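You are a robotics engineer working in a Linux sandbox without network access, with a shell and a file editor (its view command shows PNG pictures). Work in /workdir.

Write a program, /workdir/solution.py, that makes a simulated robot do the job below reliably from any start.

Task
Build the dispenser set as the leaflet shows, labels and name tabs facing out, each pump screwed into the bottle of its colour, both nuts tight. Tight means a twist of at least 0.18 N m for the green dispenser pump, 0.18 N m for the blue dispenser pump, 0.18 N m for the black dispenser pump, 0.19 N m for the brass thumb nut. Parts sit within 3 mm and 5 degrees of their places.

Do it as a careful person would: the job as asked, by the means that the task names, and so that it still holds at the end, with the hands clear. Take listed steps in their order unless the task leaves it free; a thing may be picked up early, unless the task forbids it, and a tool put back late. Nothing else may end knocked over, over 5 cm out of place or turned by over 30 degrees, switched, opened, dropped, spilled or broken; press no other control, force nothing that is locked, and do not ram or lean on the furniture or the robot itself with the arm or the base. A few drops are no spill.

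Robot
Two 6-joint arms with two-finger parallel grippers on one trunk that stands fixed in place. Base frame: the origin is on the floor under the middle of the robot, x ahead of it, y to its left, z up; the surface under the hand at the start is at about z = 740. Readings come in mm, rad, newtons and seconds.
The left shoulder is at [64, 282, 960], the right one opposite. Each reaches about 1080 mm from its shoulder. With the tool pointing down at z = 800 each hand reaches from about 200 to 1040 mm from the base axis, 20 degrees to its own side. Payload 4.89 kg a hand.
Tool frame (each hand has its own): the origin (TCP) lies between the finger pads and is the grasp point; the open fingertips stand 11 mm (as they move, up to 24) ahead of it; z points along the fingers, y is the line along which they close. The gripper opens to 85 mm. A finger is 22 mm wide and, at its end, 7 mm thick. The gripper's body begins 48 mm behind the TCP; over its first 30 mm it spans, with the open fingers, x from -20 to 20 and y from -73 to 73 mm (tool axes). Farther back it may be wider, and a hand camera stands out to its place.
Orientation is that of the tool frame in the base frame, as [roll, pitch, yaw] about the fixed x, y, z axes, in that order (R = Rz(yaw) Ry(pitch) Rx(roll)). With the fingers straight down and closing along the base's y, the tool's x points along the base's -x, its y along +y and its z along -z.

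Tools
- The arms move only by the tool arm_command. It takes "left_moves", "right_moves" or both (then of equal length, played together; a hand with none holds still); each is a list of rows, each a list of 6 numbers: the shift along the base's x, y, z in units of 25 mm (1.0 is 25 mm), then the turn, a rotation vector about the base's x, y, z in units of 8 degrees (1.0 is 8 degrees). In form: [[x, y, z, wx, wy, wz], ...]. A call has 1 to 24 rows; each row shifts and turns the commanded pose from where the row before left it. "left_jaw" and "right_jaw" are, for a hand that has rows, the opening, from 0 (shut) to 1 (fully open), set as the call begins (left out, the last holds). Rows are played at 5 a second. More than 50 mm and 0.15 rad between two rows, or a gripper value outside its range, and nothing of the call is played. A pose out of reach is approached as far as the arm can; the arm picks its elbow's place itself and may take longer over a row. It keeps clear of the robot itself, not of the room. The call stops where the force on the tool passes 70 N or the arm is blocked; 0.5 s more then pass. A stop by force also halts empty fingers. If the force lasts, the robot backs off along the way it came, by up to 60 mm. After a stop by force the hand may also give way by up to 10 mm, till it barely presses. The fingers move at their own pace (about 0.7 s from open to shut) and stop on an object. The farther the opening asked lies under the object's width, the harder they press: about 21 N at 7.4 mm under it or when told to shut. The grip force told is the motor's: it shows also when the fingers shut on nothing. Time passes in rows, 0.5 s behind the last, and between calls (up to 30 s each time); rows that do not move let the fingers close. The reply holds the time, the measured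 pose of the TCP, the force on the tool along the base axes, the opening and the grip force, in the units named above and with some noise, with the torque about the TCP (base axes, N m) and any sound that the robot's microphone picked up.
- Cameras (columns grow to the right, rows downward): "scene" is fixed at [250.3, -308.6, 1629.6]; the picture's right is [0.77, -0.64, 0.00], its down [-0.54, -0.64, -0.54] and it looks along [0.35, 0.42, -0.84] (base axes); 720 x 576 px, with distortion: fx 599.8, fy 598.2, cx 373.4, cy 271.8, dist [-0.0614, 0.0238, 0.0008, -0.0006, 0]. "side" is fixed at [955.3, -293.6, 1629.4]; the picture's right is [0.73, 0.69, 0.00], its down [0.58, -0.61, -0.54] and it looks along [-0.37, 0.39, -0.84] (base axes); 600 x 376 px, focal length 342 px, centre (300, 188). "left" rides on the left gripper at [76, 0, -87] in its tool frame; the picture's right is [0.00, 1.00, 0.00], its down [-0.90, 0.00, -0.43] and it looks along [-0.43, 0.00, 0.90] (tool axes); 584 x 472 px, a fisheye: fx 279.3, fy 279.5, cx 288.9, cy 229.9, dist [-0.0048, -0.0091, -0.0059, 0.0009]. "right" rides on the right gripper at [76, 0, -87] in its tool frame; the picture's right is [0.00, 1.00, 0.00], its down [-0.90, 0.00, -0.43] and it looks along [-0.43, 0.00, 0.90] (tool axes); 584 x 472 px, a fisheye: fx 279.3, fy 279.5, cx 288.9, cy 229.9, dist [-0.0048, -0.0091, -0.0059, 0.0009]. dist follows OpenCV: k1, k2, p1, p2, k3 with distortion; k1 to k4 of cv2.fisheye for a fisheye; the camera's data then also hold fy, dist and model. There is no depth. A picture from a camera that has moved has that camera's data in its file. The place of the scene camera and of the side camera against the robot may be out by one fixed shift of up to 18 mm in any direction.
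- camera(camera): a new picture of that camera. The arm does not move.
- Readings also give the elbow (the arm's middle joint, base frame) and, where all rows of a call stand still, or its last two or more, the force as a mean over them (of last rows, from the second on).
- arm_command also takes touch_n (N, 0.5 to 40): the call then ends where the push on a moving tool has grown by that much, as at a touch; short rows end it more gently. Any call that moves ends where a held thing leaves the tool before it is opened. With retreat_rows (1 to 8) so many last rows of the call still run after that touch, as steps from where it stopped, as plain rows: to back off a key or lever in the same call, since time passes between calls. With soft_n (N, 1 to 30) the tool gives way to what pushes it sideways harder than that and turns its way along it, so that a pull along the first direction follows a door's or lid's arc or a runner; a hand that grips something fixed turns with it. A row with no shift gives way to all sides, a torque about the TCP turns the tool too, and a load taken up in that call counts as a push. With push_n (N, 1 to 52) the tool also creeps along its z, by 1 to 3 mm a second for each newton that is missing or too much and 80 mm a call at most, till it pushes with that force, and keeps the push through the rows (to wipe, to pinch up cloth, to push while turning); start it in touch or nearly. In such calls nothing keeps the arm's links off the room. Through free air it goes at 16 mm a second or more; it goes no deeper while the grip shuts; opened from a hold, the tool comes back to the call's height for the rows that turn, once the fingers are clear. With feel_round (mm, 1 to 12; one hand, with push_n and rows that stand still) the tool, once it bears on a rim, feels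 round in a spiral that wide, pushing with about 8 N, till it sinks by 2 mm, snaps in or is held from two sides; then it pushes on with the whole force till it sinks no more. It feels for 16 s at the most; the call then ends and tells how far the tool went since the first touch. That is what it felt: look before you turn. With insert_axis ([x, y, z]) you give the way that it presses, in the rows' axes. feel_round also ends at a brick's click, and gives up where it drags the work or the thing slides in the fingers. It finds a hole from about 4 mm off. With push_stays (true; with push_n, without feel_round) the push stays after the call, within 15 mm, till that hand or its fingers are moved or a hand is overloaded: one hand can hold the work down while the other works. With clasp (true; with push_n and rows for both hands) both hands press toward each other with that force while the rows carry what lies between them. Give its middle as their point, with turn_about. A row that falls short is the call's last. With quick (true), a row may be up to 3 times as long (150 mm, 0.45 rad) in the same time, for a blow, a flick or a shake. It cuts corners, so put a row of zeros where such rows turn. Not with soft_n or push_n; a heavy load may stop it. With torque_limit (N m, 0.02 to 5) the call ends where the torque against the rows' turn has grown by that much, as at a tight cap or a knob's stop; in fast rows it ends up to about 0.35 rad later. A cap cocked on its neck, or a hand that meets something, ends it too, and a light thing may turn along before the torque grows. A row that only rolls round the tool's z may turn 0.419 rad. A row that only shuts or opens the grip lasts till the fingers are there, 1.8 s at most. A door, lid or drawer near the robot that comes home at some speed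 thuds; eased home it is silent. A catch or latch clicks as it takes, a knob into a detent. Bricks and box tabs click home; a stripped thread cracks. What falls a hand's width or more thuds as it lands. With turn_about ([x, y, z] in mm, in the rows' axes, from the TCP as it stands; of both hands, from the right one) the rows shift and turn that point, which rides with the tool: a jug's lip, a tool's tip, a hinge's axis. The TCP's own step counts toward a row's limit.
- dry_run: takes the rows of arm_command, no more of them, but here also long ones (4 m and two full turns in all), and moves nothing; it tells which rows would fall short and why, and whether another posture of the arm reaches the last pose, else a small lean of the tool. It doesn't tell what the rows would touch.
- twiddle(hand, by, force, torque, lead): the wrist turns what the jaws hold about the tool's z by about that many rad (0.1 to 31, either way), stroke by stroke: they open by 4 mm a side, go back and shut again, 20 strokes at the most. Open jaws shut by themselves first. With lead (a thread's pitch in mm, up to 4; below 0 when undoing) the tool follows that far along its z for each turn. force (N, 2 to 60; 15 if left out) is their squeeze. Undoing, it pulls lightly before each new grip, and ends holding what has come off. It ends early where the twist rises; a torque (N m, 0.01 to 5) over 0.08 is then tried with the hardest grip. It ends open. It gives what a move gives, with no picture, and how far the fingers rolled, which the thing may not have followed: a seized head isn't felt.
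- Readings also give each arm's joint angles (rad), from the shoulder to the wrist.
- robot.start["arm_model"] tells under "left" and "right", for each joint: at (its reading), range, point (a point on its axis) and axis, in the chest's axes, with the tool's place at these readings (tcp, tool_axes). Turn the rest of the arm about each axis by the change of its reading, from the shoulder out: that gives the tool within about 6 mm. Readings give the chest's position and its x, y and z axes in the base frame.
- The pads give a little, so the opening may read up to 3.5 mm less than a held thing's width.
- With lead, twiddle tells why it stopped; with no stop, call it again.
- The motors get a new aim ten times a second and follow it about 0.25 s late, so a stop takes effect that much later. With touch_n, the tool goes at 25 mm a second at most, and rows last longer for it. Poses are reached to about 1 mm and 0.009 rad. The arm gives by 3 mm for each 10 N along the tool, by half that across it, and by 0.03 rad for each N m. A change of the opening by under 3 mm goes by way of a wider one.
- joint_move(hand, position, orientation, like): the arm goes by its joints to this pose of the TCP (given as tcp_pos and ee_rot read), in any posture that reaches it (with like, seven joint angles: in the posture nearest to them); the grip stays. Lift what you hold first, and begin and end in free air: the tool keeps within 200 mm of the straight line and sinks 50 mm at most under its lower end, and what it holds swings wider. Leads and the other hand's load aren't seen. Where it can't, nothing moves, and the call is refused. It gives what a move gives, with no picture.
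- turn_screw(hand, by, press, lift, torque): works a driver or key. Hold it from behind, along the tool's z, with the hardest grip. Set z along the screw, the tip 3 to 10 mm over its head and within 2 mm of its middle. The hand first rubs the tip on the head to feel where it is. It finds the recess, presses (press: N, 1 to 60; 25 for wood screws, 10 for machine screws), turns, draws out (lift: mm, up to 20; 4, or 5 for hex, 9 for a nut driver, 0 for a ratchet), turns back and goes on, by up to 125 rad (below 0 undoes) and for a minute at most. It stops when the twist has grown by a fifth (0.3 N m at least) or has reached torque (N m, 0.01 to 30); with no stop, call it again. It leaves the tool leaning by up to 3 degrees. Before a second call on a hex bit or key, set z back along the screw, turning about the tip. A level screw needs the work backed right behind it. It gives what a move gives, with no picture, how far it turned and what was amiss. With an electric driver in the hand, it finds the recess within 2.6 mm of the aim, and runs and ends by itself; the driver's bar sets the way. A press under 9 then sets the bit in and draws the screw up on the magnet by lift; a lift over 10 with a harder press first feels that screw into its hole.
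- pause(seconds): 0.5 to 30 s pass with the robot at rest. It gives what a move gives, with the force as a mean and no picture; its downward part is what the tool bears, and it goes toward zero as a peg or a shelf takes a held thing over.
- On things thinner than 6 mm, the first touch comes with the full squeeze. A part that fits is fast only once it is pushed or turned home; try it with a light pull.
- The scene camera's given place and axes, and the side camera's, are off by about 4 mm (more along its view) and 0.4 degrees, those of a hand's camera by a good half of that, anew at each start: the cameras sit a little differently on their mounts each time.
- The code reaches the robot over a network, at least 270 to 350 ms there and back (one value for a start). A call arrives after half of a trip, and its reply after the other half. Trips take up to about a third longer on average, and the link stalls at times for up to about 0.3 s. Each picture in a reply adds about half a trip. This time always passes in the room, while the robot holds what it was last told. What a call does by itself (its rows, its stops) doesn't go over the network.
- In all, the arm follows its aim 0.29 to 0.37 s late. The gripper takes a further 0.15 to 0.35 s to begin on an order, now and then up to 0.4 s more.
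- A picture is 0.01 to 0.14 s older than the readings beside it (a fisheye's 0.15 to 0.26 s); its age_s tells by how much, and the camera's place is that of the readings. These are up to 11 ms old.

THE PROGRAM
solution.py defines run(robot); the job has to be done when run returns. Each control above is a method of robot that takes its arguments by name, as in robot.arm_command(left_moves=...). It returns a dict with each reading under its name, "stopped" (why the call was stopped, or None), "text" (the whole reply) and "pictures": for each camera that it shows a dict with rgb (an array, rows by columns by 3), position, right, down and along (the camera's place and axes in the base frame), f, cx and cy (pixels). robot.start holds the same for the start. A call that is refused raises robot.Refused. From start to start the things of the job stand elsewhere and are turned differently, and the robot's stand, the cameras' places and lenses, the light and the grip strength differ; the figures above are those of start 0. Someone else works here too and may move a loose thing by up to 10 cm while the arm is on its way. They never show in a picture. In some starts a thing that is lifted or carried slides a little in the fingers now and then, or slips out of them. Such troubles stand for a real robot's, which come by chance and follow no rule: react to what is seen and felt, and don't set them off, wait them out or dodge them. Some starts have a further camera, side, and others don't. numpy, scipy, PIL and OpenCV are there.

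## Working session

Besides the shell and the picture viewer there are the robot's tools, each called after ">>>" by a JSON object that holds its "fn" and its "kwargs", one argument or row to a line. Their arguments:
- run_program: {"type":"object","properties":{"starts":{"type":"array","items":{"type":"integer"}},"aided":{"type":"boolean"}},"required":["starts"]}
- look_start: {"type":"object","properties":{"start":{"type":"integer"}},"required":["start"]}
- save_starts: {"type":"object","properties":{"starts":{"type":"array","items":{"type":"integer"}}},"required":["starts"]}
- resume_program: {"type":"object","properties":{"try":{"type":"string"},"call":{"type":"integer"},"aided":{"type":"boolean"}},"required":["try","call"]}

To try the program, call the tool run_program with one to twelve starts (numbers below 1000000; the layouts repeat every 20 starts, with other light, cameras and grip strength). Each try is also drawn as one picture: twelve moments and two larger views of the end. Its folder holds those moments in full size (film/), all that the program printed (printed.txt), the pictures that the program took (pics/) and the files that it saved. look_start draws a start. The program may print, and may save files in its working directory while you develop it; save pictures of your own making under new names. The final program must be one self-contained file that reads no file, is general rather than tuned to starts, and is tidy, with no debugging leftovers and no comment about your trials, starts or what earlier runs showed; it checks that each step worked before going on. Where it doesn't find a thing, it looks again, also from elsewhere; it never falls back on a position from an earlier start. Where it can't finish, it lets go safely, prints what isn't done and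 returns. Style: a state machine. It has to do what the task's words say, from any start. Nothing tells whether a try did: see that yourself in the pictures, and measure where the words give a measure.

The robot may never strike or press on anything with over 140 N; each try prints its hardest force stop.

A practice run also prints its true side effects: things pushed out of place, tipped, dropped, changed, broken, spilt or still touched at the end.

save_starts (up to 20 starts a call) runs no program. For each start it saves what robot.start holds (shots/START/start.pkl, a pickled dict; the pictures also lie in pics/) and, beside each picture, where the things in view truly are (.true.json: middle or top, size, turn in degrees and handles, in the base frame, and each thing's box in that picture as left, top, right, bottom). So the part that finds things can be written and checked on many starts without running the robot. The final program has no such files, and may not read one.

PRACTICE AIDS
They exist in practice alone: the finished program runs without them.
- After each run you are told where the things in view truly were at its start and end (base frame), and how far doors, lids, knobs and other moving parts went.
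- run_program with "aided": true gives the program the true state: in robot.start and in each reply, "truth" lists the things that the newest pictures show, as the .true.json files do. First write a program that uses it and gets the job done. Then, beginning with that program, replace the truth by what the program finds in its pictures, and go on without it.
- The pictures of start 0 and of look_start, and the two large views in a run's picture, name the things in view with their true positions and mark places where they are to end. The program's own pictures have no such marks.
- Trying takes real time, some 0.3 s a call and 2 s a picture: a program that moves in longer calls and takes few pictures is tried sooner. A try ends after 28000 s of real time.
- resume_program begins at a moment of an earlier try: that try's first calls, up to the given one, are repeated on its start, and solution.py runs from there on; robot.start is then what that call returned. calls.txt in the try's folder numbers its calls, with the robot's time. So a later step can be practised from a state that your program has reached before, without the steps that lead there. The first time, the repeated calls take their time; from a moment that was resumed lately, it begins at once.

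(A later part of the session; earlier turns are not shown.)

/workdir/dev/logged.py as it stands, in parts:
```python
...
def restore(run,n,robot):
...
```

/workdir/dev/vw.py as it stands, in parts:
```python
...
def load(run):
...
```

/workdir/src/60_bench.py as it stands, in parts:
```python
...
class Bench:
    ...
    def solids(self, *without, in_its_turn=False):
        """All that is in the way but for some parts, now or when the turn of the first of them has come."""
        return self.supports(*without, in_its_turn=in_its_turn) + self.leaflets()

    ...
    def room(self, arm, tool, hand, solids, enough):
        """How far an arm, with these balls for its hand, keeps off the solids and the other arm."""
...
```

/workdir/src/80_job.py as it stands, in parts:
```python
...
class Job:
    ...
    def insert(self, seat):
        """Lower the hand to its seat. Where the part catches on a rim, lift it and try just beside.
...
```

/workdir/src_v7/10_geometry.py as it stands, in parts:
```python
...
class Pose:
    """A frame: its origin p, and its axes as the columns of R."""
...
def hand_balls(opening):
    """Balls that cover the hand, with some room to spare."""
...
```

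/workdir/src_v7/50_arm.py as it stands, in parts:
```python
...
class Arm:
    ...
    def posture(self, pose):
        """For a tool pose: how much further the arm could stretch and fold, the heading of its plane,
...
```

```bash
cd /workdir; cat dev/logged.py dev/hooks.py dev/rng dev/build; ls runs/033_start909 | head -20
```

```text
"""Development wrapper: the real Job, with a log. The truth is only written to the log."""
from core import *
import core,io,traceback
from rec import Rec
from aid import myname,tpose
SCREW=True; RESUME=None; HOOK=None; LIMIT=2400; SKIP=False
class Logged(Job):
    def __init__(s,robot):
        robot.start.setdefault('arm_model',pickle.load(open('/workdir/shots/6/start.pkl','rb'))['arm_model'])
        super().__init__(Rec(robot)); s.t0=time.time()
    def true(s,part,near):
        ts=[t for t in s.robot.now if myname(t["name"])==part.name or ('nut' in t['name'] and 'nut' in part.name)]
        return min(ts,key=lambda t:length(np.array(t['centre'])-near)) if ts else None
    def tell(s,w,part,pose):
        t=s.true(part,pose.p if pose else part.goal.p)
        s.robot.note('  BELIEF',w,part.name,pose,'| TRUE',t and (tpose(t),t['tilt']))
    def step(s,state):
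        s.robot.tag=f"{state.name} {s.part.name if s.part and state is not State.CHOOSE else ''}"
        s.robot.note('STATE',s.robot.tag,s.robot.last['time_s'],round(time.time()-s.t0),round(time.process_time()))
        s.dump(state)
        if time.time()-s.t0>LIMIT: print('WATCHDOG'); return State.END
        if state is State.SCREW and not SCREW: s.part.finished=True; s.reviewed=True; return State.CHOOSE
        try: return super().step(state)
        except (Setback,s.robot.Refused) as e: s.robot.note('SETBACK',e); print(f'#{s.robot.n}',end=' '); raise
    def dump(s,state):
        class P(pickle.Pickler):
            def persistent_id(_,o):
                if o is s.robot: return 'robot'
                if isinstance(o,View): return 'none'
                if isinstance(o,dict) and 'time_s' in o: return 'reply'
        b=io.BytesIO(); P(b).dump((state,vars(s)))
        with open('states.pkl','ab') as f: pickle.dump((s.robot.n,b.getvalue()),f)
    def resume(s,run,n):
        state,v=restore(run,n,s.robot); vars(s).update(v); s.t0=time.time(); s.robot.n=n
        s.dump=lambda st: None
        def first(): del s.survey,s.dump; s.cal(); return state
        s.survey=first
    def cal(s): pickle.dump(dict(base=(s.bench.base.p,s.bench.base.R),left=s.arms[0].mount.error,right=s.arms[1].mount.error,offset=[a.offset for a in s.arms]),open('cal.pkl','wb'))
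    def take_stock(s,views):
        s.robot.note('BASE',s.bench.base,round(Fit.last.quality,2),[a.mount.error for a in s.arms],[a.offset for a in s.arms]); s.cal()
        super().take_stock(views)
        keep=s.robot.now; s.robot.now=[t for P in s.robot.shots for t in P['truth'] or ()]
        for p in s.bench.parts: s.tell('stock m=%d'%p.measured,p,p.pose)
        s.robot.now=keep
    def guesses(s):
        for g in super().guesses(): s.tell('guess',s.part,g); yield g
    def close_on(s,w):
        if s.robot.tag.startswith('PICK'): t=s.transfer; s.robot.note('  TRANSFER',t.arm.side,'w',t.grasp.width,'tool',t.source@t.grasp.pose,'to',t.target,'tool',t.target@t.grasp.pose)
        super().close_on(w)
    def last_look(s,g):
        try: o=super().last_look(g)
        except Setback: s.tell('over-miss',s.part,s.part.pose); raise
        s.tell('over',s.part,o); return o
    def seen_in_set(s,p,v):
        o=super().seen_in_set(p,v); s.tell('set',p,o); return o
def restore(run,n,robot):
    with open(glob.glob(f'/workdir/runs/{run}*/states.pkl')[0],'rb') as f:
        got=None
        while f.peek(1):
            k,b=pickle.load(f)
            if k==n: got=b
    class U(pickle.Unpickler):
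        def find_class(s,m,n):
            if run<'017' and n in('Transfer','Rest'): return type(n,(),{'__new__':lambda c,*a: object.__new__(c)})
            return super().find_class(m,n)
        def persistent_load(_,k): return {'robot':robot,'none':None,'reply':robot.start}[k]
    return U(io.BytesIO(got)).load()
def spy(j):
    fi=Fit.__init__
    def init(s,*a,**k): fi(s,*a,**k); Fit.last=s
    Fit.__init__=init
    def q(): f=getattr(Fit,'last',None); return '' if not f else f'q {f.quality:.2f} {f.best_quality:.2f} n {f.expected:.0f}'
    m,h,t=core.measure,core.hold_in,j.tell
    def measure(b,p,v):
        o=m(b,p,v)
        if len(v)>1: j.tell('measure',p,o)
        return o
    def hold_in(v,p,hold):
        o=h(v,p,hold); j.tell('held'+(' SLID' if o is not hold else ''),p,v.tool@o); j.robot.note('  HOLDFIT',(v.tool@hold).step_to(Fit.last.pose),'EXP',v.tool@hold); return o
    core.measure,core.hold_in=measure,hold_in
    Logged.tell0=Logged.tell
    Logged.tell=lambda s,w,p,pose: s.tell0(w+('' if 'stock' in w else ' '+q()),p,pose)
def run(robot):
    j=(HOOK or Logged)(robot); spy(j)
    if RESUME: j.resume(*RESUME)
    try: j.run()
    except Exception: traceback.print_exc(file=sys.stdout)
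    print(f'calls {j.robot.n} real {time.time()-j.t0:.0f} cpu {time.process_time():.0f}')
"""Development only: drop parts on purpose to get pictures of fallen parts; test that threads stay tight."""
from logged import *
import logged,os,re,random
def start_no():
    m=re.search(r'start(\d+)',os.getcwd()); return int(m[1]) if m else None
def drop(s,rng):
    arm,part=s.arm,s.part
    def move(*route,**k):
        del arm.move
        tr=[arm.aim,*route]
        poses=[p for a,b in zip(tr,tr[1:]) if length(a.step_to(b))>.01 for p in arm.line(a,b,150)]
        k=rng.randint(1,max(len(poses)-2,1)); k0=max(k-2,0)
        if k0: arm.play(poses[:k0])
        s.robot.note('DROP',part.name,poses[k-1]@s.hold)
        if isinstance(part,Bottle) and rng.random()<.6: arm.move(arm.aim.shifted(10*Z).turned(28*turn(rng.uniform(0,360)*Z)@X)); arm.grip(70)
        else: arm.play(poses[k0:k+2],arm.opening+8)
        arm.move(arm.aim.shifted(40*Z))
        raise Setback('DROP '+part.name)
    arm.move=move
    try: s.carry()
    finally: arm.__dict__.pop('move',None)
class Drops(Logged):
    P=(.3,.3,.3,.3,.6,.6,.5,.5,.5,.5,.5,.5,.5); MOST=9
    def take_stock(s,v):
        super().take_stock(v); r=s.rng=random.Random()
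        s.drop={p.name for p,q in zip(s.bench.parts,s.P) if r.random()<q}; s.reviewed=True
    def place(s):
        if s.part.name in s.drop: s.drop.remove(s.part.name); s.force=s.rng.random()<.6; drop(s,s.rng)
        return super().place()
    force=False
    def step(s,state):
        if state is State.PICK and s.force:
            s.force=False; p=s.part
            if p.top(p.pose)<s.bench.table+50 and p.bottom(p.pose)<s.bench.table+2: state=State.DRAG; s.setbacks[p]-=1
        if state is State.SCREW: s.part.finished=True; return State.CHOOSE
        if state is State.CHOOSE and s.part and not s.part.finished and s.setbacks[s.part]>=s.MOST:
            p=s.part; print('SKIP',p.name); p.finished=True
            if isinstance(p,Bottle): s.bench.partner(p,Pump).finished=True
            if isinstance(p,Bar): s.bench.parts[4].finished=s.bench.parts[5].finished=True
        return super().step(state)
class Tight(Logged):
    def review(s):
        out=super().review()
        for p in s.bench.parts[4:9:2]:
            s.part=p; s.robot.note('STATE RETIGHT',p.name); arm=s.go_over_thread(); arm.look(); s.tell('before',p,p.pose)
            if isinstance(p,Pump): s.tell('before',s.bench.partner(p,Bottle),p.pose)
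            s.take_thread(); ok=s.tighten(50); arm.grip(p.turning.opening); s.rise(); arm.look(); s.tell('after %s'%ok,p,p.pose)
            if isinstance(p,Pump): s.tell('after',s.bench.partner(p,Bottle),p.pose)
        return State.END
def mixed(robot):
    n=start_no(); print('cwd',os.getcwd()[-30:])
    return (Data if (n%2 if n is not None else random.random()<.5) else Tight)(robot)
class Nuts(Logged):
    def yaw(s):
        s.robot.camera(camera=s.arm.side); t=s.true(s.part,s.part.goal.p); return t and t.get('yaw')
    def tighten(s,room):
        tw=s.arm.twist; L=[]
        def twist(*a,**k):
            o=tw(*a,**k); L.append(f'{s.arm.torque:.2f}/{s.yaw()}/w{s.arm.opening:.1f}'); return o
        s.arm.twist=twist; y=s.yaw()
        try: return super().tighten(room)
        finally: del s.arm.twist; s.robot.note('TIGHTEN',s.part.name,f'z{s.arm.pose.p[2]:.1f} g{s.arm.reading("grip_force"):.0f}',y,*L)
    def choose(s):
        if not s.bench.parts[5].finished: return super().choose()
        for p in s.bench.parts[4:6]:
            s.part=p; s.robot.note('STATE RETIGHT',p.name); arm=s.go_over_thread()
            s.take_thread(); ok=s.tighten(20); arm.grip(p.turning.opening); s.rise()
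        return State.END
class One(Logged):
    FORCE=0
    def step(s,state):
        if state is State.CHOOSE and s.part and s.part.finished or state is State.SCREW: return State.END
        if state is State.PICK and One.FORCE: One.FORCE-=1; state=State.DRAG
        return super().step(state)
class Plain(Logged):
    """Goes on from a plain run, just after part UPTO was let go of in the set."""
    RUN,START,UPTO,SIDE=None,0,0,1; LAST=None
    def survey(s):
        B=sv.bench_for(s.START,s.UPTO); views,fit,ns=sv.survey_views(B,s.RUN,s.START); os.chdir(here)
        for a,b in zip(s.arms,B.arms):
            a.mount.error=b.mount.error; v=a.look(); P=B.st['pictures'][a.side]
        s.bench=Bench(fit.pose,s.arms); s.arm=s.arms[s.SIDE]
        for i,(p,q) in enumerate(zip(s.bench.parts,B.parts)):
            p.seen_at(q.stored_at.shifted((fit.pose.p[2]-740)*Z))
            if i<=s.UPTO: p.pose=p.goal if i<s.UPTO else p.set_on; p.seated=p.taken=True; p.finished=p.tight=i<s.UPTO; p.turned=p.thread*p.tight; p.last_seen=p.pose.at(p.core)
        for arm in (s.arms[s.SIDE],s.arms[1-s.SIDE]):
            s.use(arm); V=[]
            for yaw in (-60,0,60): s.travel(fit.pose@Pose([-150,0,300],pointing_down(yaw))); V.append(arm.look())
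            arm.calibrate(V)
        s.part=s.bench.parts[s.UPTO]; return State.CHECK
    def choose(s):
        return State.END if s.bench.parts[s.LAST or s.UPTO].finished else super().choose()
class Lost(Plain):
    """Goes on from a plain run, just after part UPTO fell near NEAR."""
    NEAR=None
    def survey(s):
        super().survey(); p=s.part; p.seated=False; p.pose=None; p.last_seen=np.array(s.NEAR,float); return State.CHOOSE
class PumpDrops(Drops):
    P=(.1,.1,.1,.1,.15,.15,1,1,1,.15,.15,.15,.15)
    def take_stock(s,v):
        super().take_stock(v); s.again={p.name for p in s.bench.parts[6:9] if s.rng.random()<.4}
    def place(s):
        n=s.part.name
        if n not in s.drop and n in s.again: s.again.remove(n); s.drop.add(n)
        try: return super().place()
        finally: s.force=False
    def step(s,state):
        if state is State.CHOOSE and all(p.finished for p in s.bench.parts[:9]): return State.END
        return super().step(state)
#!/bin/bash
/workdir/dev/lg $1 $2 | awk -v a=$3 -v b=$4 '{n=substr($1,2)+0} n>=a && n<=b' | sed -E 's/arm //; s/ T \[[^]]*\]//; s/the torque grew.*//; s/BELIEF //; s/ yaw / /g; s/ tilt / t/g; s/ g ([0-9]+)\.[0-9]/ g\1/' | grep -v -E "STATE CHOOSE" | cut -c1-${5:-150}
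#!/bin/bash
cd /workdir
if [ "$1" = dev ]; then
printf "import sys; sys.path.insert(0,'/workdir/dev')\nimport logged\n$2\nrun=logged.run\n" > solution.py
else
cat src/*.py > solution.py
fi
python3 -c "import ast;ast.parse(open('solution.py').read())"
cal.pkl
calls.txt
film
film.png
log.txt
meta.pkl
pics
printed.txt
solution.py
states.pkl
```

View /workdir/runs/033_start909/film.png

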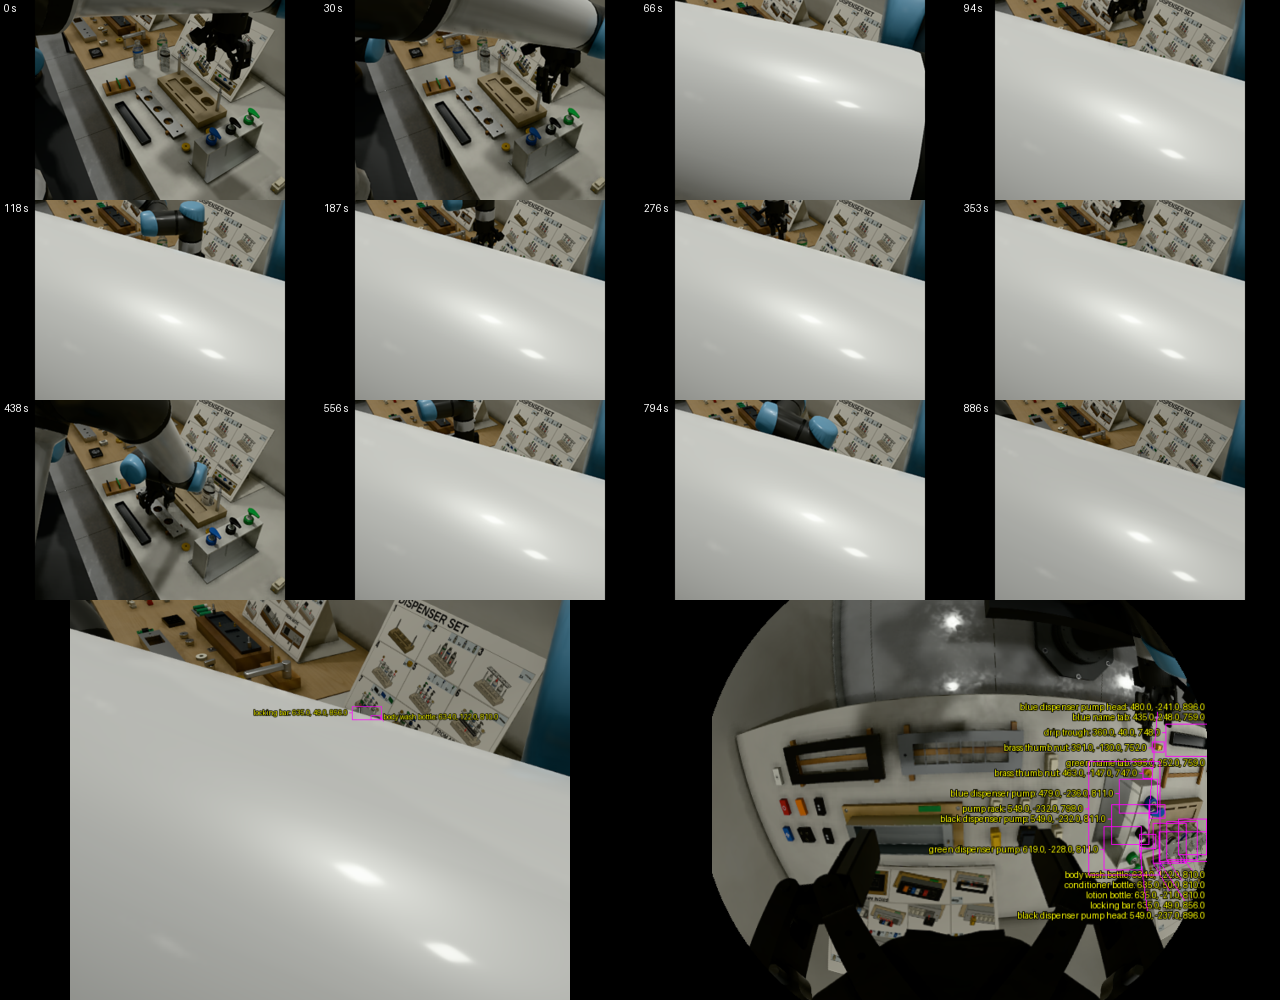

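```bash
cd /workdir; cat src/40_parts.py | head -c 17500; cat dev/mock.py; python3 -c "
import pickle
s=pickle.load(open('shots/6/start.pkl','rb'));m=s['arm_model']['left']
for k,v in m.items(): print(k,v)"
```

```text
# --------------------------------------------------------------------------
# The parts. A part's frame has its origin under its middle, x along its length and its label on -y.
# --------------------------------------------------------------------------

# pose: the tool in the part's frame; opening: of the fingers on their way there.
Grasp = namedtuple("Grasp", "pose width opening cost")


def pinch(point, depth, yaw, lean, width, opening, cost=0.0):
    """A grasp at a point of the part, with the fingertips going past it by a depth."""
    pose = Pose(point, pointing_down(yaw, lean)).nudged([0, 0, depth - fingertip(width), 0, 0, 0])
    return Grasp(pose, width, opening, cost)


def rolled(grasps, rolls):
    return [grasp._replace(pose=grasp.pose @ level(0, 0, 0, roll)) for grasp in grasps for roll in rolls]


def either_way(grasps):
    """These grasps, with the camera on either side."""
    return rolled(grasps, (0, 180))


def facing(pose, view):
    """The direction from a part to a camera, in the part's frame."""
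    return unit(pose.inv().at(view.pose.p))


class Part:
    """What is known of one part. The subclasses describe each kind:

    solids   its shape
    stand    the shape of what it is stored in
    heights  how high over the table it stands: where it is stored, and elsewhere
    yaws     the turns at which it is searched for
    grain    the step in which it is searched for
    core     a point of it, with its colour showing within a halo of that from any side
    socket   how much of its foot is hidden once it is put in
    grasps   the ways to hold it for putting it in
    rescues  further ways to hold it, for when it has fallen
    spins    the turns about its z that leave it the same
    flips    the axes about which a half turn leaves its edges the same
    sag      how far it can slide down or droop in the fingers and still be held
    entry    how far over where it is set on it is clear of the set
    sunk     how far over where it is set on it has found its way in
    guides   the points of it that have to find their way in
    pitch    the pitch of its thread, which runs over an angle of thread
    turning  the grasp for screwing it, which may be taken at several yaws
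    """

    stand = ()
    heights = (0,)
    grain = 4.0
    socket = 0.0
    sag = 0.0
    spins = (0,)
    flips = (X, Y, Z)
    guides = ((0, 0, 0),)
    pitch, thread = 0.0, 0.0

    def __init__(self, name, colour, base, place):
        self.name, self.colour = name, colour
        self.goal, self.table = base @ level(*place, -90), base.p[2]
        self.pose = None
        self.measured = False
        self.last_seen = None
        self.stored_at = None
        self.in_the_way = False
        self.failed_takes = []
        self.snags = 0
        self.dead_ends = []
        self.taken = False
        self.seated = False
        self.turned = 0.0
        self.tight = False
        self.finished = False
        self.lift = max(self.entry + 5 + self.sag, 22)
        self.skin = np.vstack([np.r_[solid.block(), skin(solid.block(), 8)] for solid in self.solids])
        self.edges, self.sunken_edges = self.edges_above(0.5), self.edges_above(self.socket)

    @property
    def set_on(self):
        """Where it is let go of: its goal, or the start of its thread."""
        return self.goal.turned(self.thread * Z).shifted(self.pitch * self.thread / 360 * Z)

    @property
    def askew(self):
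        """By how much it is turned from the way the leaflet shows it."""
        return wrap(self.pose.yaw - self.goal.yaw)

    def seen_at(self, pose):
        """Keep where it has been seen. Till it is first taken, its stand is with it."""
        self.pose, self.last_seen = pose, pose.at(self.core)
        if not self.taken and pose.tilt < 3 and abs(pose.p[2] - self.table - self.heights[0]) < 3:
            self.stored_at = pose

    def failures(self, tool):
        """How often it could not be taken with the tool about there."""
        return sum(length(tool.step_to(failed)) < 25 for failed in self.failed_takes)

    def is_doubtful(self, pose):
        """Whether what is seen there could not be taken, time and again: it may be a look-alike."""
        return sum(length(pose.at(self.core) - place) < 60 for place in self.dead_ends) > 1

    def top(self, pose):
        return pose.at(self.skin)[:, 2].max()

    def bottom(self, pose):
        return pose.at(self.skin)[:, 2].min()

    def is_near(self, pose, place):
        """Whether the part is about at a place, whichever way round."""
        return bool(place) and length(pose.at(self.middle) - place.at(self.middle)) < 6

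    @property
    def middle(self):
        heights = self.edges.point[:, 2]
        return (heights.min() + heights.max()) / 2 * Z

    def solids_at(self, pose):
        return [solid.moved(pose) for solid in self.solids]

    def edges_at(self, pose):
        return self.sunken_edges if length(pose.p - self.goal.p) < 6 else self.edges

    def rescues_at(self, pose):
        return self.rescues

    def ways_to_sit(self):
        """How it may sit after it has been put in."""
        return [self.pose]

    def likely(self, cores, views):
        """Those of the places for its core at which most views show the part's colour."""
        shown = np.array([view.shows(cores, 0.6 * self.grain) for view in views])
        votes = (shown & np.array([view.gaps(cores, self.colour) <= self.halo for view in views])).sum(0)
        return cores[(votes >= 2) & (votes > 0.4 * shown.sum(0))]

    def evidence(self, pose, views):
        """How much speaks for a pose against its flips."""
        return -pose.tilt

    def right_way_round(self, pose, views, expected):
        """The pose or that flip of it which the views speak for; failing that, the one nearest to what is expected."""
        ways = [pose] + [pose.turned(180 * pose.R @ axis, pose.at(self.middle)) for axis in self.flips]
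        return max(ways, key=lambda way: self.evidence(way, views) + 0.03 * np.trace(way.R.T @ expected.R))


class Bottle(Part):
    BAND = (24.8, 19.6)
    solids = (Solid(24.5, 19, (0, 106), 18), Solid(13, 13, (106, 128), 13))
    yaws = (0, 60, 120)
    core, halo = 84 * Z, 22
    grasps = [pinch([0, 0, 82 + abs(lean) / 6], 8, yaw, lean, 38, opening, abs(lean - 2) + (58 - opening))
              for yaw in (0, 180) for lean in range(-48, 49, 12) for opening in (58, 48)]
    rescues = either_way([pinch(z * Z, depth, yaw, lean, width, width + room, abs(z - 66) / 2 + 28 - room - depth)
                          for yaw, width in ((0, 38), (90, 49)) for lean in range(-135, 136, 15)
                          for z in (66, 86, 44, 22) for depth, room in ((8, 20), (8, 10), (1, 10))]
                         + [pinch(119 * Z, 3, yaw, lean, 24, opening, 98 - opening) for yaw in range(0, 360, 15)
                            for lean, opening in ((90, 38), (90, 30), (60, 30))])
    sag, entry, sunk = 32.0, 33.0, 8.0

    def edges_above(self, z):
        band = oval(*self.BAND, np.arange(0, 360, 7.5))
        return (border(band, 88.3, Z, self.colour) + border(band, 79.8, -Z, self.colour)
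                + flanks(band, (81, 84, 87), self.colour))

    def stripe(self):
        """The lower edge of the stripe that heads the label."""
        return border(oval(*self.BAND, np.arange(-135, -44, 7.5)), 74.3, -Z, self.colour)

    def labelled_edges(self):
        """The band and the label's stripe, whose ends tell the bottle's yaw."""
        sides = np.repeat([-1, 1], 8)
        points, normals = oval(*self.BAND, 52.5 * sides - 90)
        heights = np.outer(np.tile(np.linspace(75.4, 76.2, 8), 2), Z)
        ends = Edges(points + heights, Z, np.cross(Z, normals) * sides[:, None], normals, NO_FACE, self.colour)
        return self.edges + self.stripe() + ends

    def evidence(self, pose, views):
        """The label's stripe tells the front, and the glass walls tell which end is the foot."""
        def share(edges, reach):
            matches = [Match(edges, pose, view, reach) for view in views]
            return sum(match.hits(pose, 0.6 * reach) - 0.2 * match.expected for match in matches)

        walls = flanks(oval(*self.BAND, np.arange(0, 360, 5)), range(6, 50, 4), "glass")
        return share(self.stripe(), 2) + share(walls, 6) if pose.tilt < 135 else -np.inf

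    def right_way_round(self, pose, views, expected):
        pose = super().right_way_round(pose, views, expected)
        return Fit(self.labelled_edges(), pose, views, [2, 2, 0, 0, 0, 8], frame=pose).pose


class Bar(Part):
    solids = (Solid(143, 24, (0, 4)),)
    stand = (Solid((-107, -95), 32, (-24, 0)), Solid((95, 107), 32, (-24, 0)), Solid(100, 5, (-24, -10)))
    heights, yaws, grain = (14, 0), range(0, 180, 6), 7.0
    core = 2 * Z
    grasps = [pinch(2 * Z, depth, 0, lean, 48, 64, abs(lean) + 9 - depth)
              for lean in (-15, 0, 15) for depth in (9, 5, 1.5)]
    rescues = [pinch([x, 0, 2], depth, 0, 0, 48, 55, abs(x) - depth) for x in (-20, 0, 20) for depth in (5, 1.5)]
    spins = (0, 180)
    entry, sunk = 23.0, 6.0
    guides = ((POST_Y, 0, 0), (-POST_Y, 0, 0))

    def edges_above(self, z):
        edges = slab(rectangle(142.8, 23.7, 7), 0, 4, self.colour)
        points, normals = circle(16.8, 23)
        for x in (-POCKET_PITCH, 0, POCKET_PITCH):
            edges += slab((points + x * X, -normals), 0, 4, self.colour)
        return edges

    def likely(self, cores, views):
        """Steel has no colour of its own, so the bar is told by its middle hole."""
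        hole = rim(circle(16.8, 12), 2 * Z, self.colour)
        return cores[np.argsort(-contrast(hole, cores, np.eye(3), views, 4))[:150]]


class Nut(Part):
    solids = (Solid(13.5, 13.5, (4, 14), 13.5), Solid(7, 7, (0, 4), 7))
    yaws = (0,)
    core, halo = 10 * Z, 5
    grasps = [pinch(7 * Z, depth - abs(lean) / 14, 0, lean, 27, opening, abs(lean) + (43 - opening))
              for lean in range(-28, 29, 7) for opening, depth in ((43, 4), (34, 1.5))]
    rescues = either_way([pinch([x, 0, z], depth, 0, lean, 27, opening, 43 - opening) for opening in (43, 34)
                          for x, z, depth, lean in ((0, 10, 3, 45), (0, 9, 5, 70), (0, 9, 6, 90), (0, 9, 5, 110),
                                                    (3.5, 2.5, 3, 135), (0, 8, 1, 160), (0, 8, 4, 180))]
                         + [pinch([x, 0, z], 0, 0, lean, 14, 20, 40)
                            for x, z, lean in ((0, 3.5, 180), (9, -2, 150), (8, -4, 135), (5.5, -6, 120))]
                         + rolled([pinch(7 * Z, -2, 0, 90, 14, 21, 20), pinch(9 * Z, -8.5, 0, 90, 10, 22, 40)], [90]))
    spins = range(0, 360, 10)
    entry, sunk = 10.0, 3.0
    pitch, thread = 1.0, 2160.0
    turning, turning_yaws = pinch(7 * Z, 3.5, 0, 0, 27, 37), range(0, 360, 30)

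    def edges_above(self, z):
        return slab(circle(12.8, 36), 3.9, 13.8, self.colour) + flanks(circle(12.8, 72), (6, 9, 12), self.colour)

    def evidence(self, pose, views):
        """Its top is plain. The boss under it shows from below by its shading, and from the side by its colour."""
        face = np.vstack([circle(radius, 24)[0] for radius in np.arange(5.5, 10)])
        plane = face + Z
        signs = []
        for view in views:
            up = facing(pose, view)[2]
            if abs(up) > 0.7:
                grey = sample(view.smooth, view.project(pose.at(face + 14 * (up > 0) * Z))).mean(1) + 1e-3
                shading = (grey - plane @ np.linalg.pinv(plane) @ grey).std() / grey.mean()
                signs.append(np.sign(up) * (1 - shading / 0.07))
            elif abs(up) < 0.45:
                boss = sample(view.smooth, view.project(pose.at(circle(6.5, 24)[0] + 0.5 * Z)))
                signs.append(is_coloured(boss, self.colour).mean())
        return np.median(signs) if signs else 0


class Pump(Part):
    """Its frame lies under the collar, with x along the nozzle."""

    solids = (Solid(14, 14, (0, 17), 14), Solid(6, 6, (-22, 33), 6), Solid(10, 10, (33, 48), 10),
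              Solid((0, 32), 5, (38, 48), 4), Solid(2.5, 2.5, (-108, 0), 2.5))
    stand = (Solid(29, 36, (-115, 0)), Solid(45, 36, (-115, -111)))
    heights, yaws = (115,), range(0, 360, 20)
    core, halo = 8 * Z, 9
    grasps = [pinch(9 * Z, depth, yaw, lean, 28, 41, abs(lean)) for yaw in (0, 180)
              for lean, depth in ((0, 3.5), (-12, 3.5), (12, 3.5), (-22, 3), (22, 3), (-32, 1.5), (32, 1.5))]
    flips = ()
    entry, sunk = 127.0, 5.0
    pitch, thread = 3.0, 536.0
    turning, turning_yaws = pinch(9 * Z, 3.5, 0, 0, 28, 39), (0, 180)

    def edges_above(self, z):
        return (slab(circle(13.6, 36), 1.6, 15.2, self.colour) + flanks(circle(13.6, 72), (4, 8, 12), self.colour)
                + slab(teardrop(8.9, 26.5, 3.1, 2), 43.5, 46.7, self.colour))

    def ways_to_sit(self):
        """Till it is screwed on, it may be cocked, with its collar on the rim of the neck."""
        cocked = [self.pose.turned(angle * self.pose.R[:, 1]).shifted(5 * Z) for angle in (-9, 9)]
        return [self.pose] + cocked * (not self.turned)

    def rescues_at(self, pose):
        """It may lie on any side, and is taken from the upper one: round its collar, across it, or by its tube."""
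        grasps = []
        for yaw in heading(-pose.R[2]) + np.arange(-48, 49, 12):
            grasps += [pinch(9 * Z, depth, yaw, lean, 28, opening, 41 - opening) for opening in (41, 35)
                       for lean, depth in ((0, 3.5), (45, 2.5), (65, 4), (90, 5), (115, 4), (135, 2.5))]
            grasps += rolled([pinch(8.5 * Z, -8, yaw, 90, 16.5, 24, 60)], [90])
            grasps += [pinch(z * Z, 3 - abs(lean - 90) / 15, yaw, lean, 4.5, 9 - z // 8, -z)
                       for z in (-45, -70, -95) for lean in (55, 75, 90, 105, 120, 140)]
        return either_way(grasps)


class Trough(Part):
    solids = (Solid(110, 18, (0, 2.5)), Solid((-110, -107), 18, (0, 16)), Solid((107, 110), 18, (0, 16)),
              Solid(110, (-18, -15), (0, 16)), Solid(110, (15, 18), (0, 16)))
    yaws, grain = range(0, 180, 6), 7.0
    core, halo, socket = 8 * Z, 16, 6.0
    grasps = [pinch([108.6, 0, 12], 3.4, yaw, 18, 3, 20) for yaw in (90, 270)]
    rescues = ([pinch([x, 0, 9], 4, 0, 0, 35.5, 50, abs(x)) for x in (-50, 0, 50)]
               + either_way(pinch([108.6, 6 * side, 13], 0, 90 * side, 45, 3, 20) for side in (-1, 1)))
    spins = (0, 180)
    sag, entry, sunk = 16.0, 13.0, 2.5
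    guides = ((110, 0, 0), (-110, 0, 0))

    def edges_above(self, z):
        return slab(rectangle(109.7, 17.7, 4), z, 14.9, self.colour)


class Tab(Part):
    solids = (Solid(27, 2.5, (0, 28)),)
    stand = (Solid(36, 20, (-5, 9)),)
    heights, yaws = (5, 0), range(-180, 0, 12)
    core, halo, socket = 19 * Z, 5, 8.5
    grasps = [pinch(20 * Z, depth, 90, lean, 54, 68, abs(lean - 15))
              for lean, depth in ((15, 6), (22, 5), (30, 4), (0, 8))]
    rescues = either_way([pinch([0, side * y, z], depth, 90, side * lean, 54, opening, 68 - opening)
                          for side in (-1, 1) for opening in (68, 60)
                          for y, z, depth, lean in ((0, 20, 6, 15), (-6.9, 13, 1.2, 45), (0, 14, 1.5, 90),
                                                    (-6.9, 15, 1.2, 135), (0, 8, 6, 165))]
                         + rolled([pinch(14 * Z, 1.5, 90, lean, 28, 36, 20) for lean in (-90, 90)], [90])
                         + [pinch([x, 0, z], 0, 0, lean, 5, 16, 30) for x in (-17, 0, 17) for z in (9, 19)
                            for lean in range(0, 360, 45)])
    entry, sunk = 14.0, 3.0

    def edges_above(self, z):
        colour = "gloss" if self.colour == "black" and z == self.socket else self.colour
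        return (slab(rectangle(26.6, 2.55, 3), z, 27.3, colour)
                + flanks((corners((-26.6, 26.6), (-2.5, 2.5), [0]), None), (13, 16, 19, 22, 25), colour))

    def edges_at(self, pose):
        in_its_stand = abs(self.bottom(pose) - self.table - self.heights[0]) < 2
        return self.sunken_edges if in_its_stand and pose.tilt < 20 else super().edges_at(pose)

    def evidence(self, pose, views):
        """The name is lettered across the upper half of its front."""
        rows = pose.at(corners(np.arange(-20, 20, 0.5), [-2.5], (17.5, 19, 20.5)))
        total = 0.0
        for view in views:
            if facing(pose, view)[1] < -0.35:
                grey = sample(view.smooth, view.project(rows)).mean(1).reshape(-1, 3)
                total += min((grey - cv2.blur(grey, (1, 15))).std() / (grey.mean() + 0.05) / 0.035, 3) - 1
        return total


def leaflet_parts(base):
    """All parts with their goals, in the order of the leaflet."""
    row = (("black", -POCKET_PITCH), ("blue", 0), ("green", POCKET_PITCH))
    return ([Bottle(f"{colour} bottle", colour, base, (0, y, 6)) for colour, y in row]
            + [Bar("locking bar", "steel", base, (0, 0, 114))]
            + [Nut(f"{side} nut", "brass", base, (0, y, 118)) for side, y in (("left", POST_Y), ("right", -POST_Y))]
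            + [Pump(f"{colour} pump", colour, base, (0, y, 120)) for colour, y in row]
            + [Trough("drip trough", "black", base, (TROUGH_X, 0, 26))]
            + [Tab(f"{colour} name tab", colour, base, (SLOT_X, y, 22)) for colour, y in row])


"""Kinematic mock: runs the whole state machine with truth for vision."""
from plan20 import *
import core
class MR:
    class Refused(Exception): pass
    def __init__(s,st):
        s.start=st; s.r={k:v for k,v in st.items() if k.startswith(('left','right'))}; s.r['stopped']=None; s.n=0; s.rows=0; s.pics=0
    def arm_command(s,**k):
        h='left' if 'left_moves' in k else 'right'; T=toolof(s.r,h); s.n+=1; j=s.job; a=j.arms[h=='right']; s.r=dict(s.r)
        assert len(k[h+'_moves'])<=24
        for r in np.array(k[h+'_moves']):
            s.rows+=1
            if length(r[:3])*25>50 or length(r[3:])*8>(24 if length(np.cross(unit(r[3:]),T.R[:,2]))<.03 else 8.59): print('   BIG ROW',r,j.st)
            T=T.turned(r[3:]*8).shifted(r[:3]*25); po=a.posture(T)
            if min(po.spare,po.fold)<3 or abs(po.roll)>174: print('   LIMIT',np.round(po[:4]),j.st)
        s.r['stopped']=None
        if 'touch_n' in k and j.hold and T.p[2]<(j.transfer.target@j.hold.inv()).p[2]: T.p[2]=(j.transfer.target@j.hold.inv()).p[2]; s.r['stopped']='touch'
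        s.r[h+'_tcp_pos']=T.p; s.r[h+'_ee_rot']=Rotation.from_matrix(T.R).as_euler('xyz')
        if h+'_jaw' in k:
            w=k[h+'_jaw']*85
            if j.st.startswith('PICK') and w==0: w=j.transfer.grasp.width
            if j.st.startswith(('SCREW','STRAI')): w=max(w,j.part.turning.width)
            s.r[h+'_width']=w
        return s.r
    def pause(s,seconds): s.n+=1; return s.r
class MJ(Job):
    def step(s,state):
        s.st=f"{state.name} {s.part.name if s.part else ''}"; t=time.time(); o=super().step(state)
        if time.time()-t>4: print('   SLOW',s.st,round(time.time()-t))
        if state.name=='PICK': s.out.append(s.part.name.split()[-1][:3]+f":{s.arm.side[0].upper()}{s.transfer.grasp.cost:.0f}"+'*'*int(length(s.transfer.target.p-s.part.set_on.p)>1))
        if state.name in('PLACE','SET_DOWN'): s.T[s.part]=s.part.pose
        return o
    def find_base(s): return s.b
    def take_stock(s,views):
        T=truth(s.n); nuts=[t for t in T if 'nut' in t['name']]; nuts.sort(key=lambda t:length(t['centre']-s.bench.parts[4].goal.p)); s.T={}
        for p in s.bench.parts:
            t=nuts.pop(0) if isinstance(p,Nut) else [t for t in T if myname(t['name'])==p.name][0]
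            p.seen_at(tpose(t)); p.measured=not isinstance(p,Bottle)
        s.tweak()
    def tweak(s): pass
    def seen_in_set(s,p,v): return p.pose
    def stroke(s):
        a=s.arm; l=a.posture(a.aim).roll+ROLL_LIMIT; need=s.part.thread+26*isinstance(s.part,Pump)-s.part.turned; a.twist(min(l,need)); return need<l
class FF:
    def __init__(s,e,g,*a,**k): s.pose=g; s.quality=s.best_quality=1; s.expected=100
core.Fit=FF; core.measure=lambda b,p,v:p.pose; core.hold_in=lambda v,p,h:h; Arm.calibrate=lambda s,v:None
class VV:
    def heed(s,*a): return s
def look(s): s.robot.pics+=1; return VV()
Arm.look=look
def go(n,cls=MJ):
    r=MR(pickle.load(open(f'shots/{n}/start.pkl','rb'))); j=cls(r); r.job=j; j.n=n; j.b=level(*BS[n],740); j.out=[]; t=time.time(); j.run()
    print(n,*j.out,r.n,r.rows,r.pics,f'{time.time()-t:.0f}s',flush=True)
if __name__=='__main__':
    for n in map(int,sys.argv[1:]): go(n)
at [0.18378, 0.20141, 0.0, 1.65632, 1.85755, 1.5708, 0.18361]
range [[-2.96706, 2.96706], [-1.65806, 1.95477], [0.0, 0.0], [0.03491, 2.86234], [-1.15192, 4.76475], [-2.96706, 2.96706], [-3.05433, 3.05433]]
point [[60.0, 420.0, 0.0], [34.8, 284.3, 0.0], [34.8, 284.3, 0.0], [142.3, 397.6, 416.4], [511.9, 328.9, 305.5], [488.7, 204.0, 305.5], [587.1, 185.8, 205.5]]
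axis [[0.0, 0.0, -1.0], [0.1827, 0.9832, 0.0], [0.0, 0.0, 0.0], [0.1827, 0.9832, 0.0], [-0.1827, -0.9832, 0.0], [0.9832, -0.1827, -0.0001], [0.0001, 0.0001, 1.0]]
slides [False, False, False, False, False, False, False]
tcp [587.0, 185.8, 63.5]
tool_axes [[-1.0, 0.0, 0.0001], [0.0, 1.0, -0.0001], [-0.0001, -0.0001, -1.0]]
```

View /workdir/start0/pics/000_side.png

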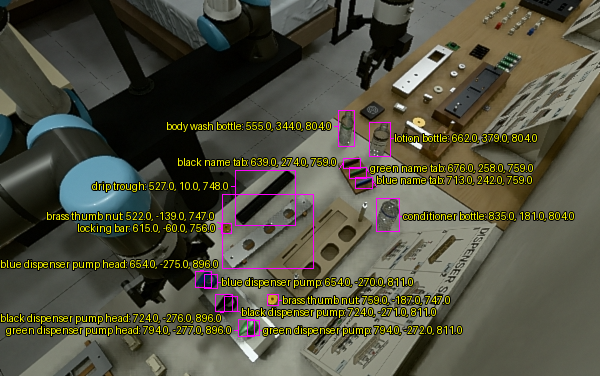

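```bash
cd /workdir; export OMP_NUM_THREADS=1 OPENBLAS_NUM_THREADS=1; cat dev/ds.py | head -30; cat dev/core.py; cat > dev/t909.py <<'E'
import sys; sys.path.insert(0,'/workdir/dev')
from logged import *
class R: start=pickle.load(open('/workdir/shots/9/start.pkl','rb'))
st,v=restore('033_start909',305,R)
B=v['bench']; L,Rr=B.arms
np.set_printoptions(precision=0,suppress=True)
def P(p,e): return Pose(np.array(p,float),Rotation.from_euler('xyz',e).as_matrix())
for p,e in (([371.1,-130.6,805.6],[-3.048,-1.08,-0.091]),([332.2,-131.2,826.9],[-3.045,-1.081,-0.09]),([246,-134,874],[-3.046,-1.078,-0.092]),([387,-124,861],[3.14,0,-1.567])):
    T=P(p,e); po=L.posture(T); print(po[:4]); print(po.joints); print('room',B.room(L,T,hand_balls(40),B.solids(),30))
print(Rr.posture(Rr.parking).joints)
E
python3 dev/t909.py; grep -n "^#311\|^#319" -A0 runs/033_start909/log.txt | cut -c1-400; sed -n '311,313p' runs/033_start909/calls.txt | cut -c1-400
```

```text
from core import *
from aid import myname,tpose
RUNS=['011_start%d'%s for s in (104,105,109,110,114,117,118)]
class DS:
    def __init__(s,run):
        s.run=run; s.S=load(run); c=pickle.load(open(f'/workdir/runs/{run}/cal.pkl','rb')); s.base=Pose(*c['base']); s.M={h:Mount() for h in('left','right')}
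        for h in s.M: s.M[h].error=c[h]
        s.V={}; s.off=dict(zip(('left','right'),c.get('offset',(0,0))))
    def view(s,i):
        if i not in s.V: v=s.V[i]=mkview(s.S[i],s.M); v.i=i; v.tool=v.tool.shifted(s.off[v.P['cam']])
        return s.V[i]
    def tagged(s,tag): return [s.view(i) for i,P in enumerate(s.S) if P['tag'].startswith(tag)]
    def groups(s,tag=''):
        out=[]
        for i,P in enumerate(s.S):
            if out and out[-1][0]==P['tag'] and P['n']-s.S[i-1]['n']<7: out[-1][1].append(i)
            else: out.append((P['tag'],[i]))
        return [(t,[s.view(i) for i in g]) for t,g in out if t.startswith(tag)]
    def truths(s,v,name): return [t for t in v.P['truth'] if myname(t['name'])==name or ('nut' in name and 'nut' in t['name'])]
    def true(s,v,name):
        tool=toolof(v.P['read'],v.P['cam']); ts=s.truths(v,name)
        return tpose(min(ts,key=lambda t:length(np.array(t['centre'])-tool.p))) if ts else None
    def state(s,n):
        """The job as it was at the last state that began by call n."""
        import logged
        ks=[]
        with open(f'/workdir/runs/{s.run}/states.pkl','rb') as f:
            while f.peek(1): ks.append(pickle.load(f)[0])
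        class R: start=pickle.load(open('/workdir/shots/6/start.pkl','rb'))
        st,v=logged.restore(s.run,max(k for k in ks if k<=n),R); j=Job.__new__(Job); vars(j).update(v); return j
import glob,pickle,sys,time
for _f in sorted(glob.glob('/workdir/src/*.py')): exec(compile(open(_f).read(),_f,'exec'))
from vw import load,mont
np.set_printoptions(precision=2,suppress=True,linewidth=160)
def toolof(r,h): return Pose(r[h+'_tcp_pos'],Rotation.from_euler('xyz',r[h+'_ee_rot']).as_matrix())
def mkview(P,M): 
    h=P['cam']; v=View(P,M[h],toolof(P['read'],h),P['read'][h+'_width']); v.P=P; return v
def disp(v): return np.clip(v.rgb*190,0,255).astype(np.uint8)
def draw(v,items=(),fits=(),box=None,s=2):
    im=disp(v); im[v.sight==0]=im[v.sight==0]//2+np.array([40,0,40],np.uint8)
    x0,y0=0,0
    if box is not None:
        c=v.project(np.array(box[0],float)); w=box[1]; x0,y0=int(c[0]-w),int(c[1]-w)
        im=cv2.warpAffine(im,np.float32([[1,0,-x0],[0,1,-y0]]),(2*w,2*w))
    im=cv2.resize(im,None,fx=s,fy=s,interpolation=cv2.INTER_CUBIC)
    def pt(p,c):
        for u in p: cv2.circle(im,tuple(int(round(a)) for a in (u-[x0,y0]+.5)*s-.5),1 if s>1 else 0,c,-1)
    for e,pose in items:
        pt(v.project(pose.at(e.point[e.showing(pose.inv().at(v.pose.p))])),(255,0,0))
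    for f in fits:
        for m in f.matches:
            if m.view is v: pt(m.target,(0,255,255))
    return im
def plane(v,o,a,b,w,h,res,oo=(0,0),sg=(1,1),step=10,gain=1):
    from cam import grid
    i,j=np.meshgrid((np.arange(int(w/res))*res-w/2),(np.arange(int(h/res))*res-h/2))
    P=np.array(o,float)+i[...,None]*np.array(a,float)+j[...,None]*np.array(b,float)
    return grid(sample(disp(v),v.project(P),cv2.INTER_CUBIC),w,h,res,step,gain,oo,sg)
(np.float64(341.04526821291796), np.float64(310.9766946168655), np.float64(-66.23649815158454), -134.8548233247614)
[[ -63.  366.  960.]
 [  65.   76. 1232.]
 [ 187.  130. 1232.]
 [ 248.   -6.  860.]
 [ 125.  -60.  860.]
 [ 157. -134.  919.]]
room 21.684074897663805
(np.float64(354.86067305687936), np.float64(297.16128977290407), np.float64(-70.11156101368334), -128.92812672373378)
[[ -66.  374.  960.]
 [  34.   98. 1255.]
 [ 160.  143. 1255.]
 [ 215.   -9.  888.]
 [  89.  -55.  888.]
 [ 118. -135.  940.]]
room 15.409531394463414
(np.float64(370.1620241821859), np.float64(281.8599386475975), np.float64(-78.93112052737533), -113.70800947516632)
[[ -71.  394.  960.]
 [ -26.  159. 1300.]
 [ 106.  185. 1300.]
 [ 146.  -19.  957.]
 [  14.  -44.  957.]
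 [  33. -138.  988.]]
room 23.690894732446537
(np.float64(277.0821605432694), np.float64(374.939802286514), np.float64(-46.77319884779543), 136.99067610512762)
[[ -38.  328.  960.]
 [  96.  186. 1331.]
 [ 193.  278. 1331.]
 [ 417.   41. 1103.]
 [ 319.  -51. 1103.]
 [ 387. -124. 1103.]]
room 30.0
[[ 164. -335.  960.]
 [  63. -212. 1344.]
 [ -41. -297. 1344.]
 [ 213. -607. 1322.]
 [ 317. -523. 1322.]
 [ 380. -600. 1322.]]
343:#311    arm l 2  [371.3, -130.6, 805.2] [-3.046, -1.079, -0.091] w 42.9 g 0.2 F [-0.6, 0.2, -0.1] T [0.03, 0.04, -0.02]  
344:#311 SETBACK the left arm was short of its aim
345:#311 STATE RECOVER left nut 804.7 856 161
--
359:#319    arm l 9 {'touch_n': 10} [246.4, -134.2, 874.1] [-3.046, -1.078, -0.092] w 66.8 g 0.0 F [-0.2, -0.1, -0.3] T [0.01, -0.02, -0.01]  
360:#319 SETBACK the left hand has no clear way
361:#319 STATE RECOVER left nut 828.7 891 168
311 804.7 s arm_command
312 806.6 s arm_command
313 809.4 s arm_command
```

```bash
cd /workdir; cat dev/ed.py; sed -n 95,240p src/10_geometry.py; grep -c "no clear way" runs/0[12-9]*/printed.txt runs/03*/printed.txt | grep -v ":0"; grep -c "short of its aim" runs/0[12-9]*/printed.txt | grep -v ":0"
```

```text
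import glob
def F(n): return glob.glob(f'/workdir/src/{n}*')[0] if isinstance(n,int) else '/workdir/'+n
def sub(n,a,b):
    f=F(n); s=open(f).read(); assert a in s,(f,a); open(f,'w').write(s.replace(a,b))
def between(n,a,b,new):
    f=F(n); s=open(f).read(); i=s.index(a); j=s.index(b,i+1) if b else len(s); open(f,'w').write(s[:i]+new+s[j:])
    @property
    def tilt(self):
        return float(np.degrees(np.arccos(np.clip(self.R[2, 2], -1, 1))))


def level(x, y, z, yaw=0.0):
    return Pose([x, y, z], turn(yaw * Z))


def pointing_down(yaw=0.0, lean=0.0):
    """Tool axes. At yaw 0 the fingers close along y; a lean points them towards +x."""
    return turn(yaw * Z) @ turn(-lean * Y) @ np.diag([-1.0, 1.0, -1.0])


def corners(xs, ys, zs):
    return np.array(list(itertools.product(xs, ys, zs)), float)


def disc(centre, radius, step):
    """The points of a level grid around a centre, the nearest first."""
    ticks = np.arange(-(radius // step), radius // step + 1) * step
    shifts = corners(ticks, ticks, [0])
    shifts = shifts[np.argsort(length(shifts), kind="stable")]
    return centre + shifts[length(shifts) <= radius]


def skin(block, spacing):
    """Points all over the convex hull of a set of points."""
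    hull = ConvexHull(block)
    points = [block[hull.vertices]]
    for a, b, c in block[hull.simplices]:
        count = int(length(np.array([a - b, b - c, c - a])).max() / spacing * 2) + 1
        u, v = np.triu_indices(count + 1)
        points.append((np.outer(u, a) + np.outer(v - u, b) + np.outer(count - v, c)) / count)
    points = np.vstack(points)
    return points[np.unique(np.rint(points / spacing), axis=0, return_index=True)[1]]


def balls(points, radius):
    """Rows of x, y, z and radius."""
    return np.c_[points, np.full(len(points), float(radius))]


class Solid:
    """A box whose upright edges are rounded. A single number for an axis is a half size."""

    def __init__(self, xs, ys, zs, radius=0.0, frame=Pose()):
        self.bounds = np.array([(-span, span) if np.isscalar(span) else span for span in (xs, ys, zs)], float)
        self.radius, self.frame = radius, frame
        self.middle = frame.at(self.bounds.mean(1))
        self.half = np.ptp(self.bounds, axis=1) / 2
        self.extent = abs(frame.R) @ self.half

    def moved(self, pose):
        return Solid(*self.bounds, self.radius, pose @ self.frame)

    def distance(self, points):
        over = abs((points - self.middle) @ self.frame.R) - self.half
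        flat, up = over[..., :2] + self.radius, over[..., 2]
        side = length(np.maximum(flat, 0)) + np.minimum(flat.max(-1), 0) - self.radius
        return np.hypot(np.maximum(side, 0), np.maximum(up, 0)) + np.minimum(np.maximum(side, up), 0)

    def far_side(self, eye, rays):
        """How far from the eye each ray leaves the solid; endless if it misses."""
        half = self.half - 0.15 * self.radius * (X + Y)
        start, rays = (eye - self.middle) @ self.frame.R, rays @ self.frame.R + 1e-9
        enters, leaves = (-start / rays - abs(half / rays)).max(-1), (-start / rays + abs(half / rays)).min(-1)
        return np.where(leaves > np.maximum(enters, 0), leaves, np.inf)

    def block(self):
        """The solid as a convex set of points."""
        core = corners(*np.outer(self.half - [self.radius, self.radius, 0], (-1, 1)))
        ring = np.array([turn(angle * Z) @ X for angle in range(0, 360, 30)]) * self.radius
        points = np.unique((core[:, None] + ring).reshape(-1, 3).round(6), axis=0)
        return self.middle + points @ self.frame.R.T


def clearance(spheres, solids, enough):
    """How far some balls keep off the solids, counted up to what is enough."""
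    points, radii = spheres[:, :3], spheres[:, 3]
    margin = radii.max() + enough
    low, high = points.min(0), points.max(0)
    middle, extent = (low + high) / 2, (high - low) / 2 + margin
    gap = enough
    for solid in solids:
        if (abs(solid.middle - middle) < solid.extent + extent).all():
            near = (abs(points - solid.middle) < solid.extent + margin).all(1)
            gap = (solid.distance(points[near]) - radii[near]).min(initial=gap)
    return gap


# --------------------------------------------------------------------------
# The hand's shape, in the tool frame
# --------------------------------------------------------------------------

FULL_OPENING = 85.0
CAMERA = np.array([76.0, 0.0, -87.0])


def fingertip(opening):
    """How far the fingertips stand ahead of the TCP."""
    return float(np.interp(opening, [0, 20, 28, 38, 48, 60, 72, 85],
                           [23.7, 23.9, 23.5, 22.6, 21.2, 18.9, 15.7, 11.0]))


def gripper_blocks(opening):
    """The fingers, their links and the palm, as convex sets of points in the tool frame."""
    half, tip = opening / 2, fingertip(opening)
    knuckle_y = np.interp(opening, [0, 38, 85], [62, 67, 69])
    knuckle_z = np.interp(opening, [0, 38, 85], [-62, -75, -91])
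    pad = corners((-11, 11), (half, half + 7.5), (tip, tip - 38))
    back = corners((-11, 11), (half + 6, half + 13), (tip - 6, tip - 38))
    links = np.vstack([corners((-14, 14), (half + 1, half + 13), [tip - 38]),
                       corners((-14, 14), [half + 31], [tip - 45]),
                       corners((-14, 14), [knuckle_y], [knuckle_z]),
                       corners((-20, 20), (half + 1, half + 13), [tip - 46]),
                       corners((-20, 20), (6, 30), [-84])])
    palm = np.vstack([corners((-12, 12), (-20, 20), [-49]), corners((-18, 18), (-40, 40), [-85])])
    return [block * [1, side, 1] for block in (pad, back, links) for side in (-1, 1)] + [palm]


@functools.cache
def hand_balls(opening):
    """Balls that cover the hand, with some room to spare."""
    blocks = gripper_blocks(opening) + [corners((-54, -30), (-22, 22), (-85, -121)),
                                        corners((64, 97), (-16, 16), (-84, -115)),
                                        corners((35, 66), (-16, 16), (-105, -126)),
                                        corners((-20, 20), (-45, 45), (-85, -102)),
                                        Solid(38, 38, (-205, -102), 38).block()]
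    return np.vstack([balls(skin(block, 5), 1.5) for block in blocks[:4]]
                     + [balls(skin(block, 9), 4) for block in blocks[4:]])


def backed_off(tool, rise):
    """The tool raised by so much, along a way on which the open fingers slide off what is between them."""
    closing = tool.R[:, 1]
    way = Z - closing[2] * closing
    return tool.shifted(rise * way / way[2])


def viewpoint(target, distance, bearing, slant):
    """The tool pose whose camera looks at a target along a bearing, slant degrees off the vertical."""
    axes = pointing_down(bearing, slant - 15)
    return Pose(target - distance * pointing_down(bearing, slant)[:, 2] - axes @ CAMERA, axes)


runs/010_start12/printed.txt:1
runs/011_start102/printed.txt:2
runs/011_start103/printed.txt:7
runs/011_start107/printed.txt:1
runs/011_start108/printed.txt:1
runs/011_start112/printed.txt:1
runs/017_start414/printed.txt:5
runs/033_start909/printed.txt:20
runs/033_start909/printed.txt:20
runs/012_start219/printed.txt:1
runs/014_start309/printed.txt:9
runs/018_start508/printed.txt:4
runs/018_start509/printed.txt:2
runs/019_start605/printed.txt:1
runs/033_start909/printed.txt:1
```

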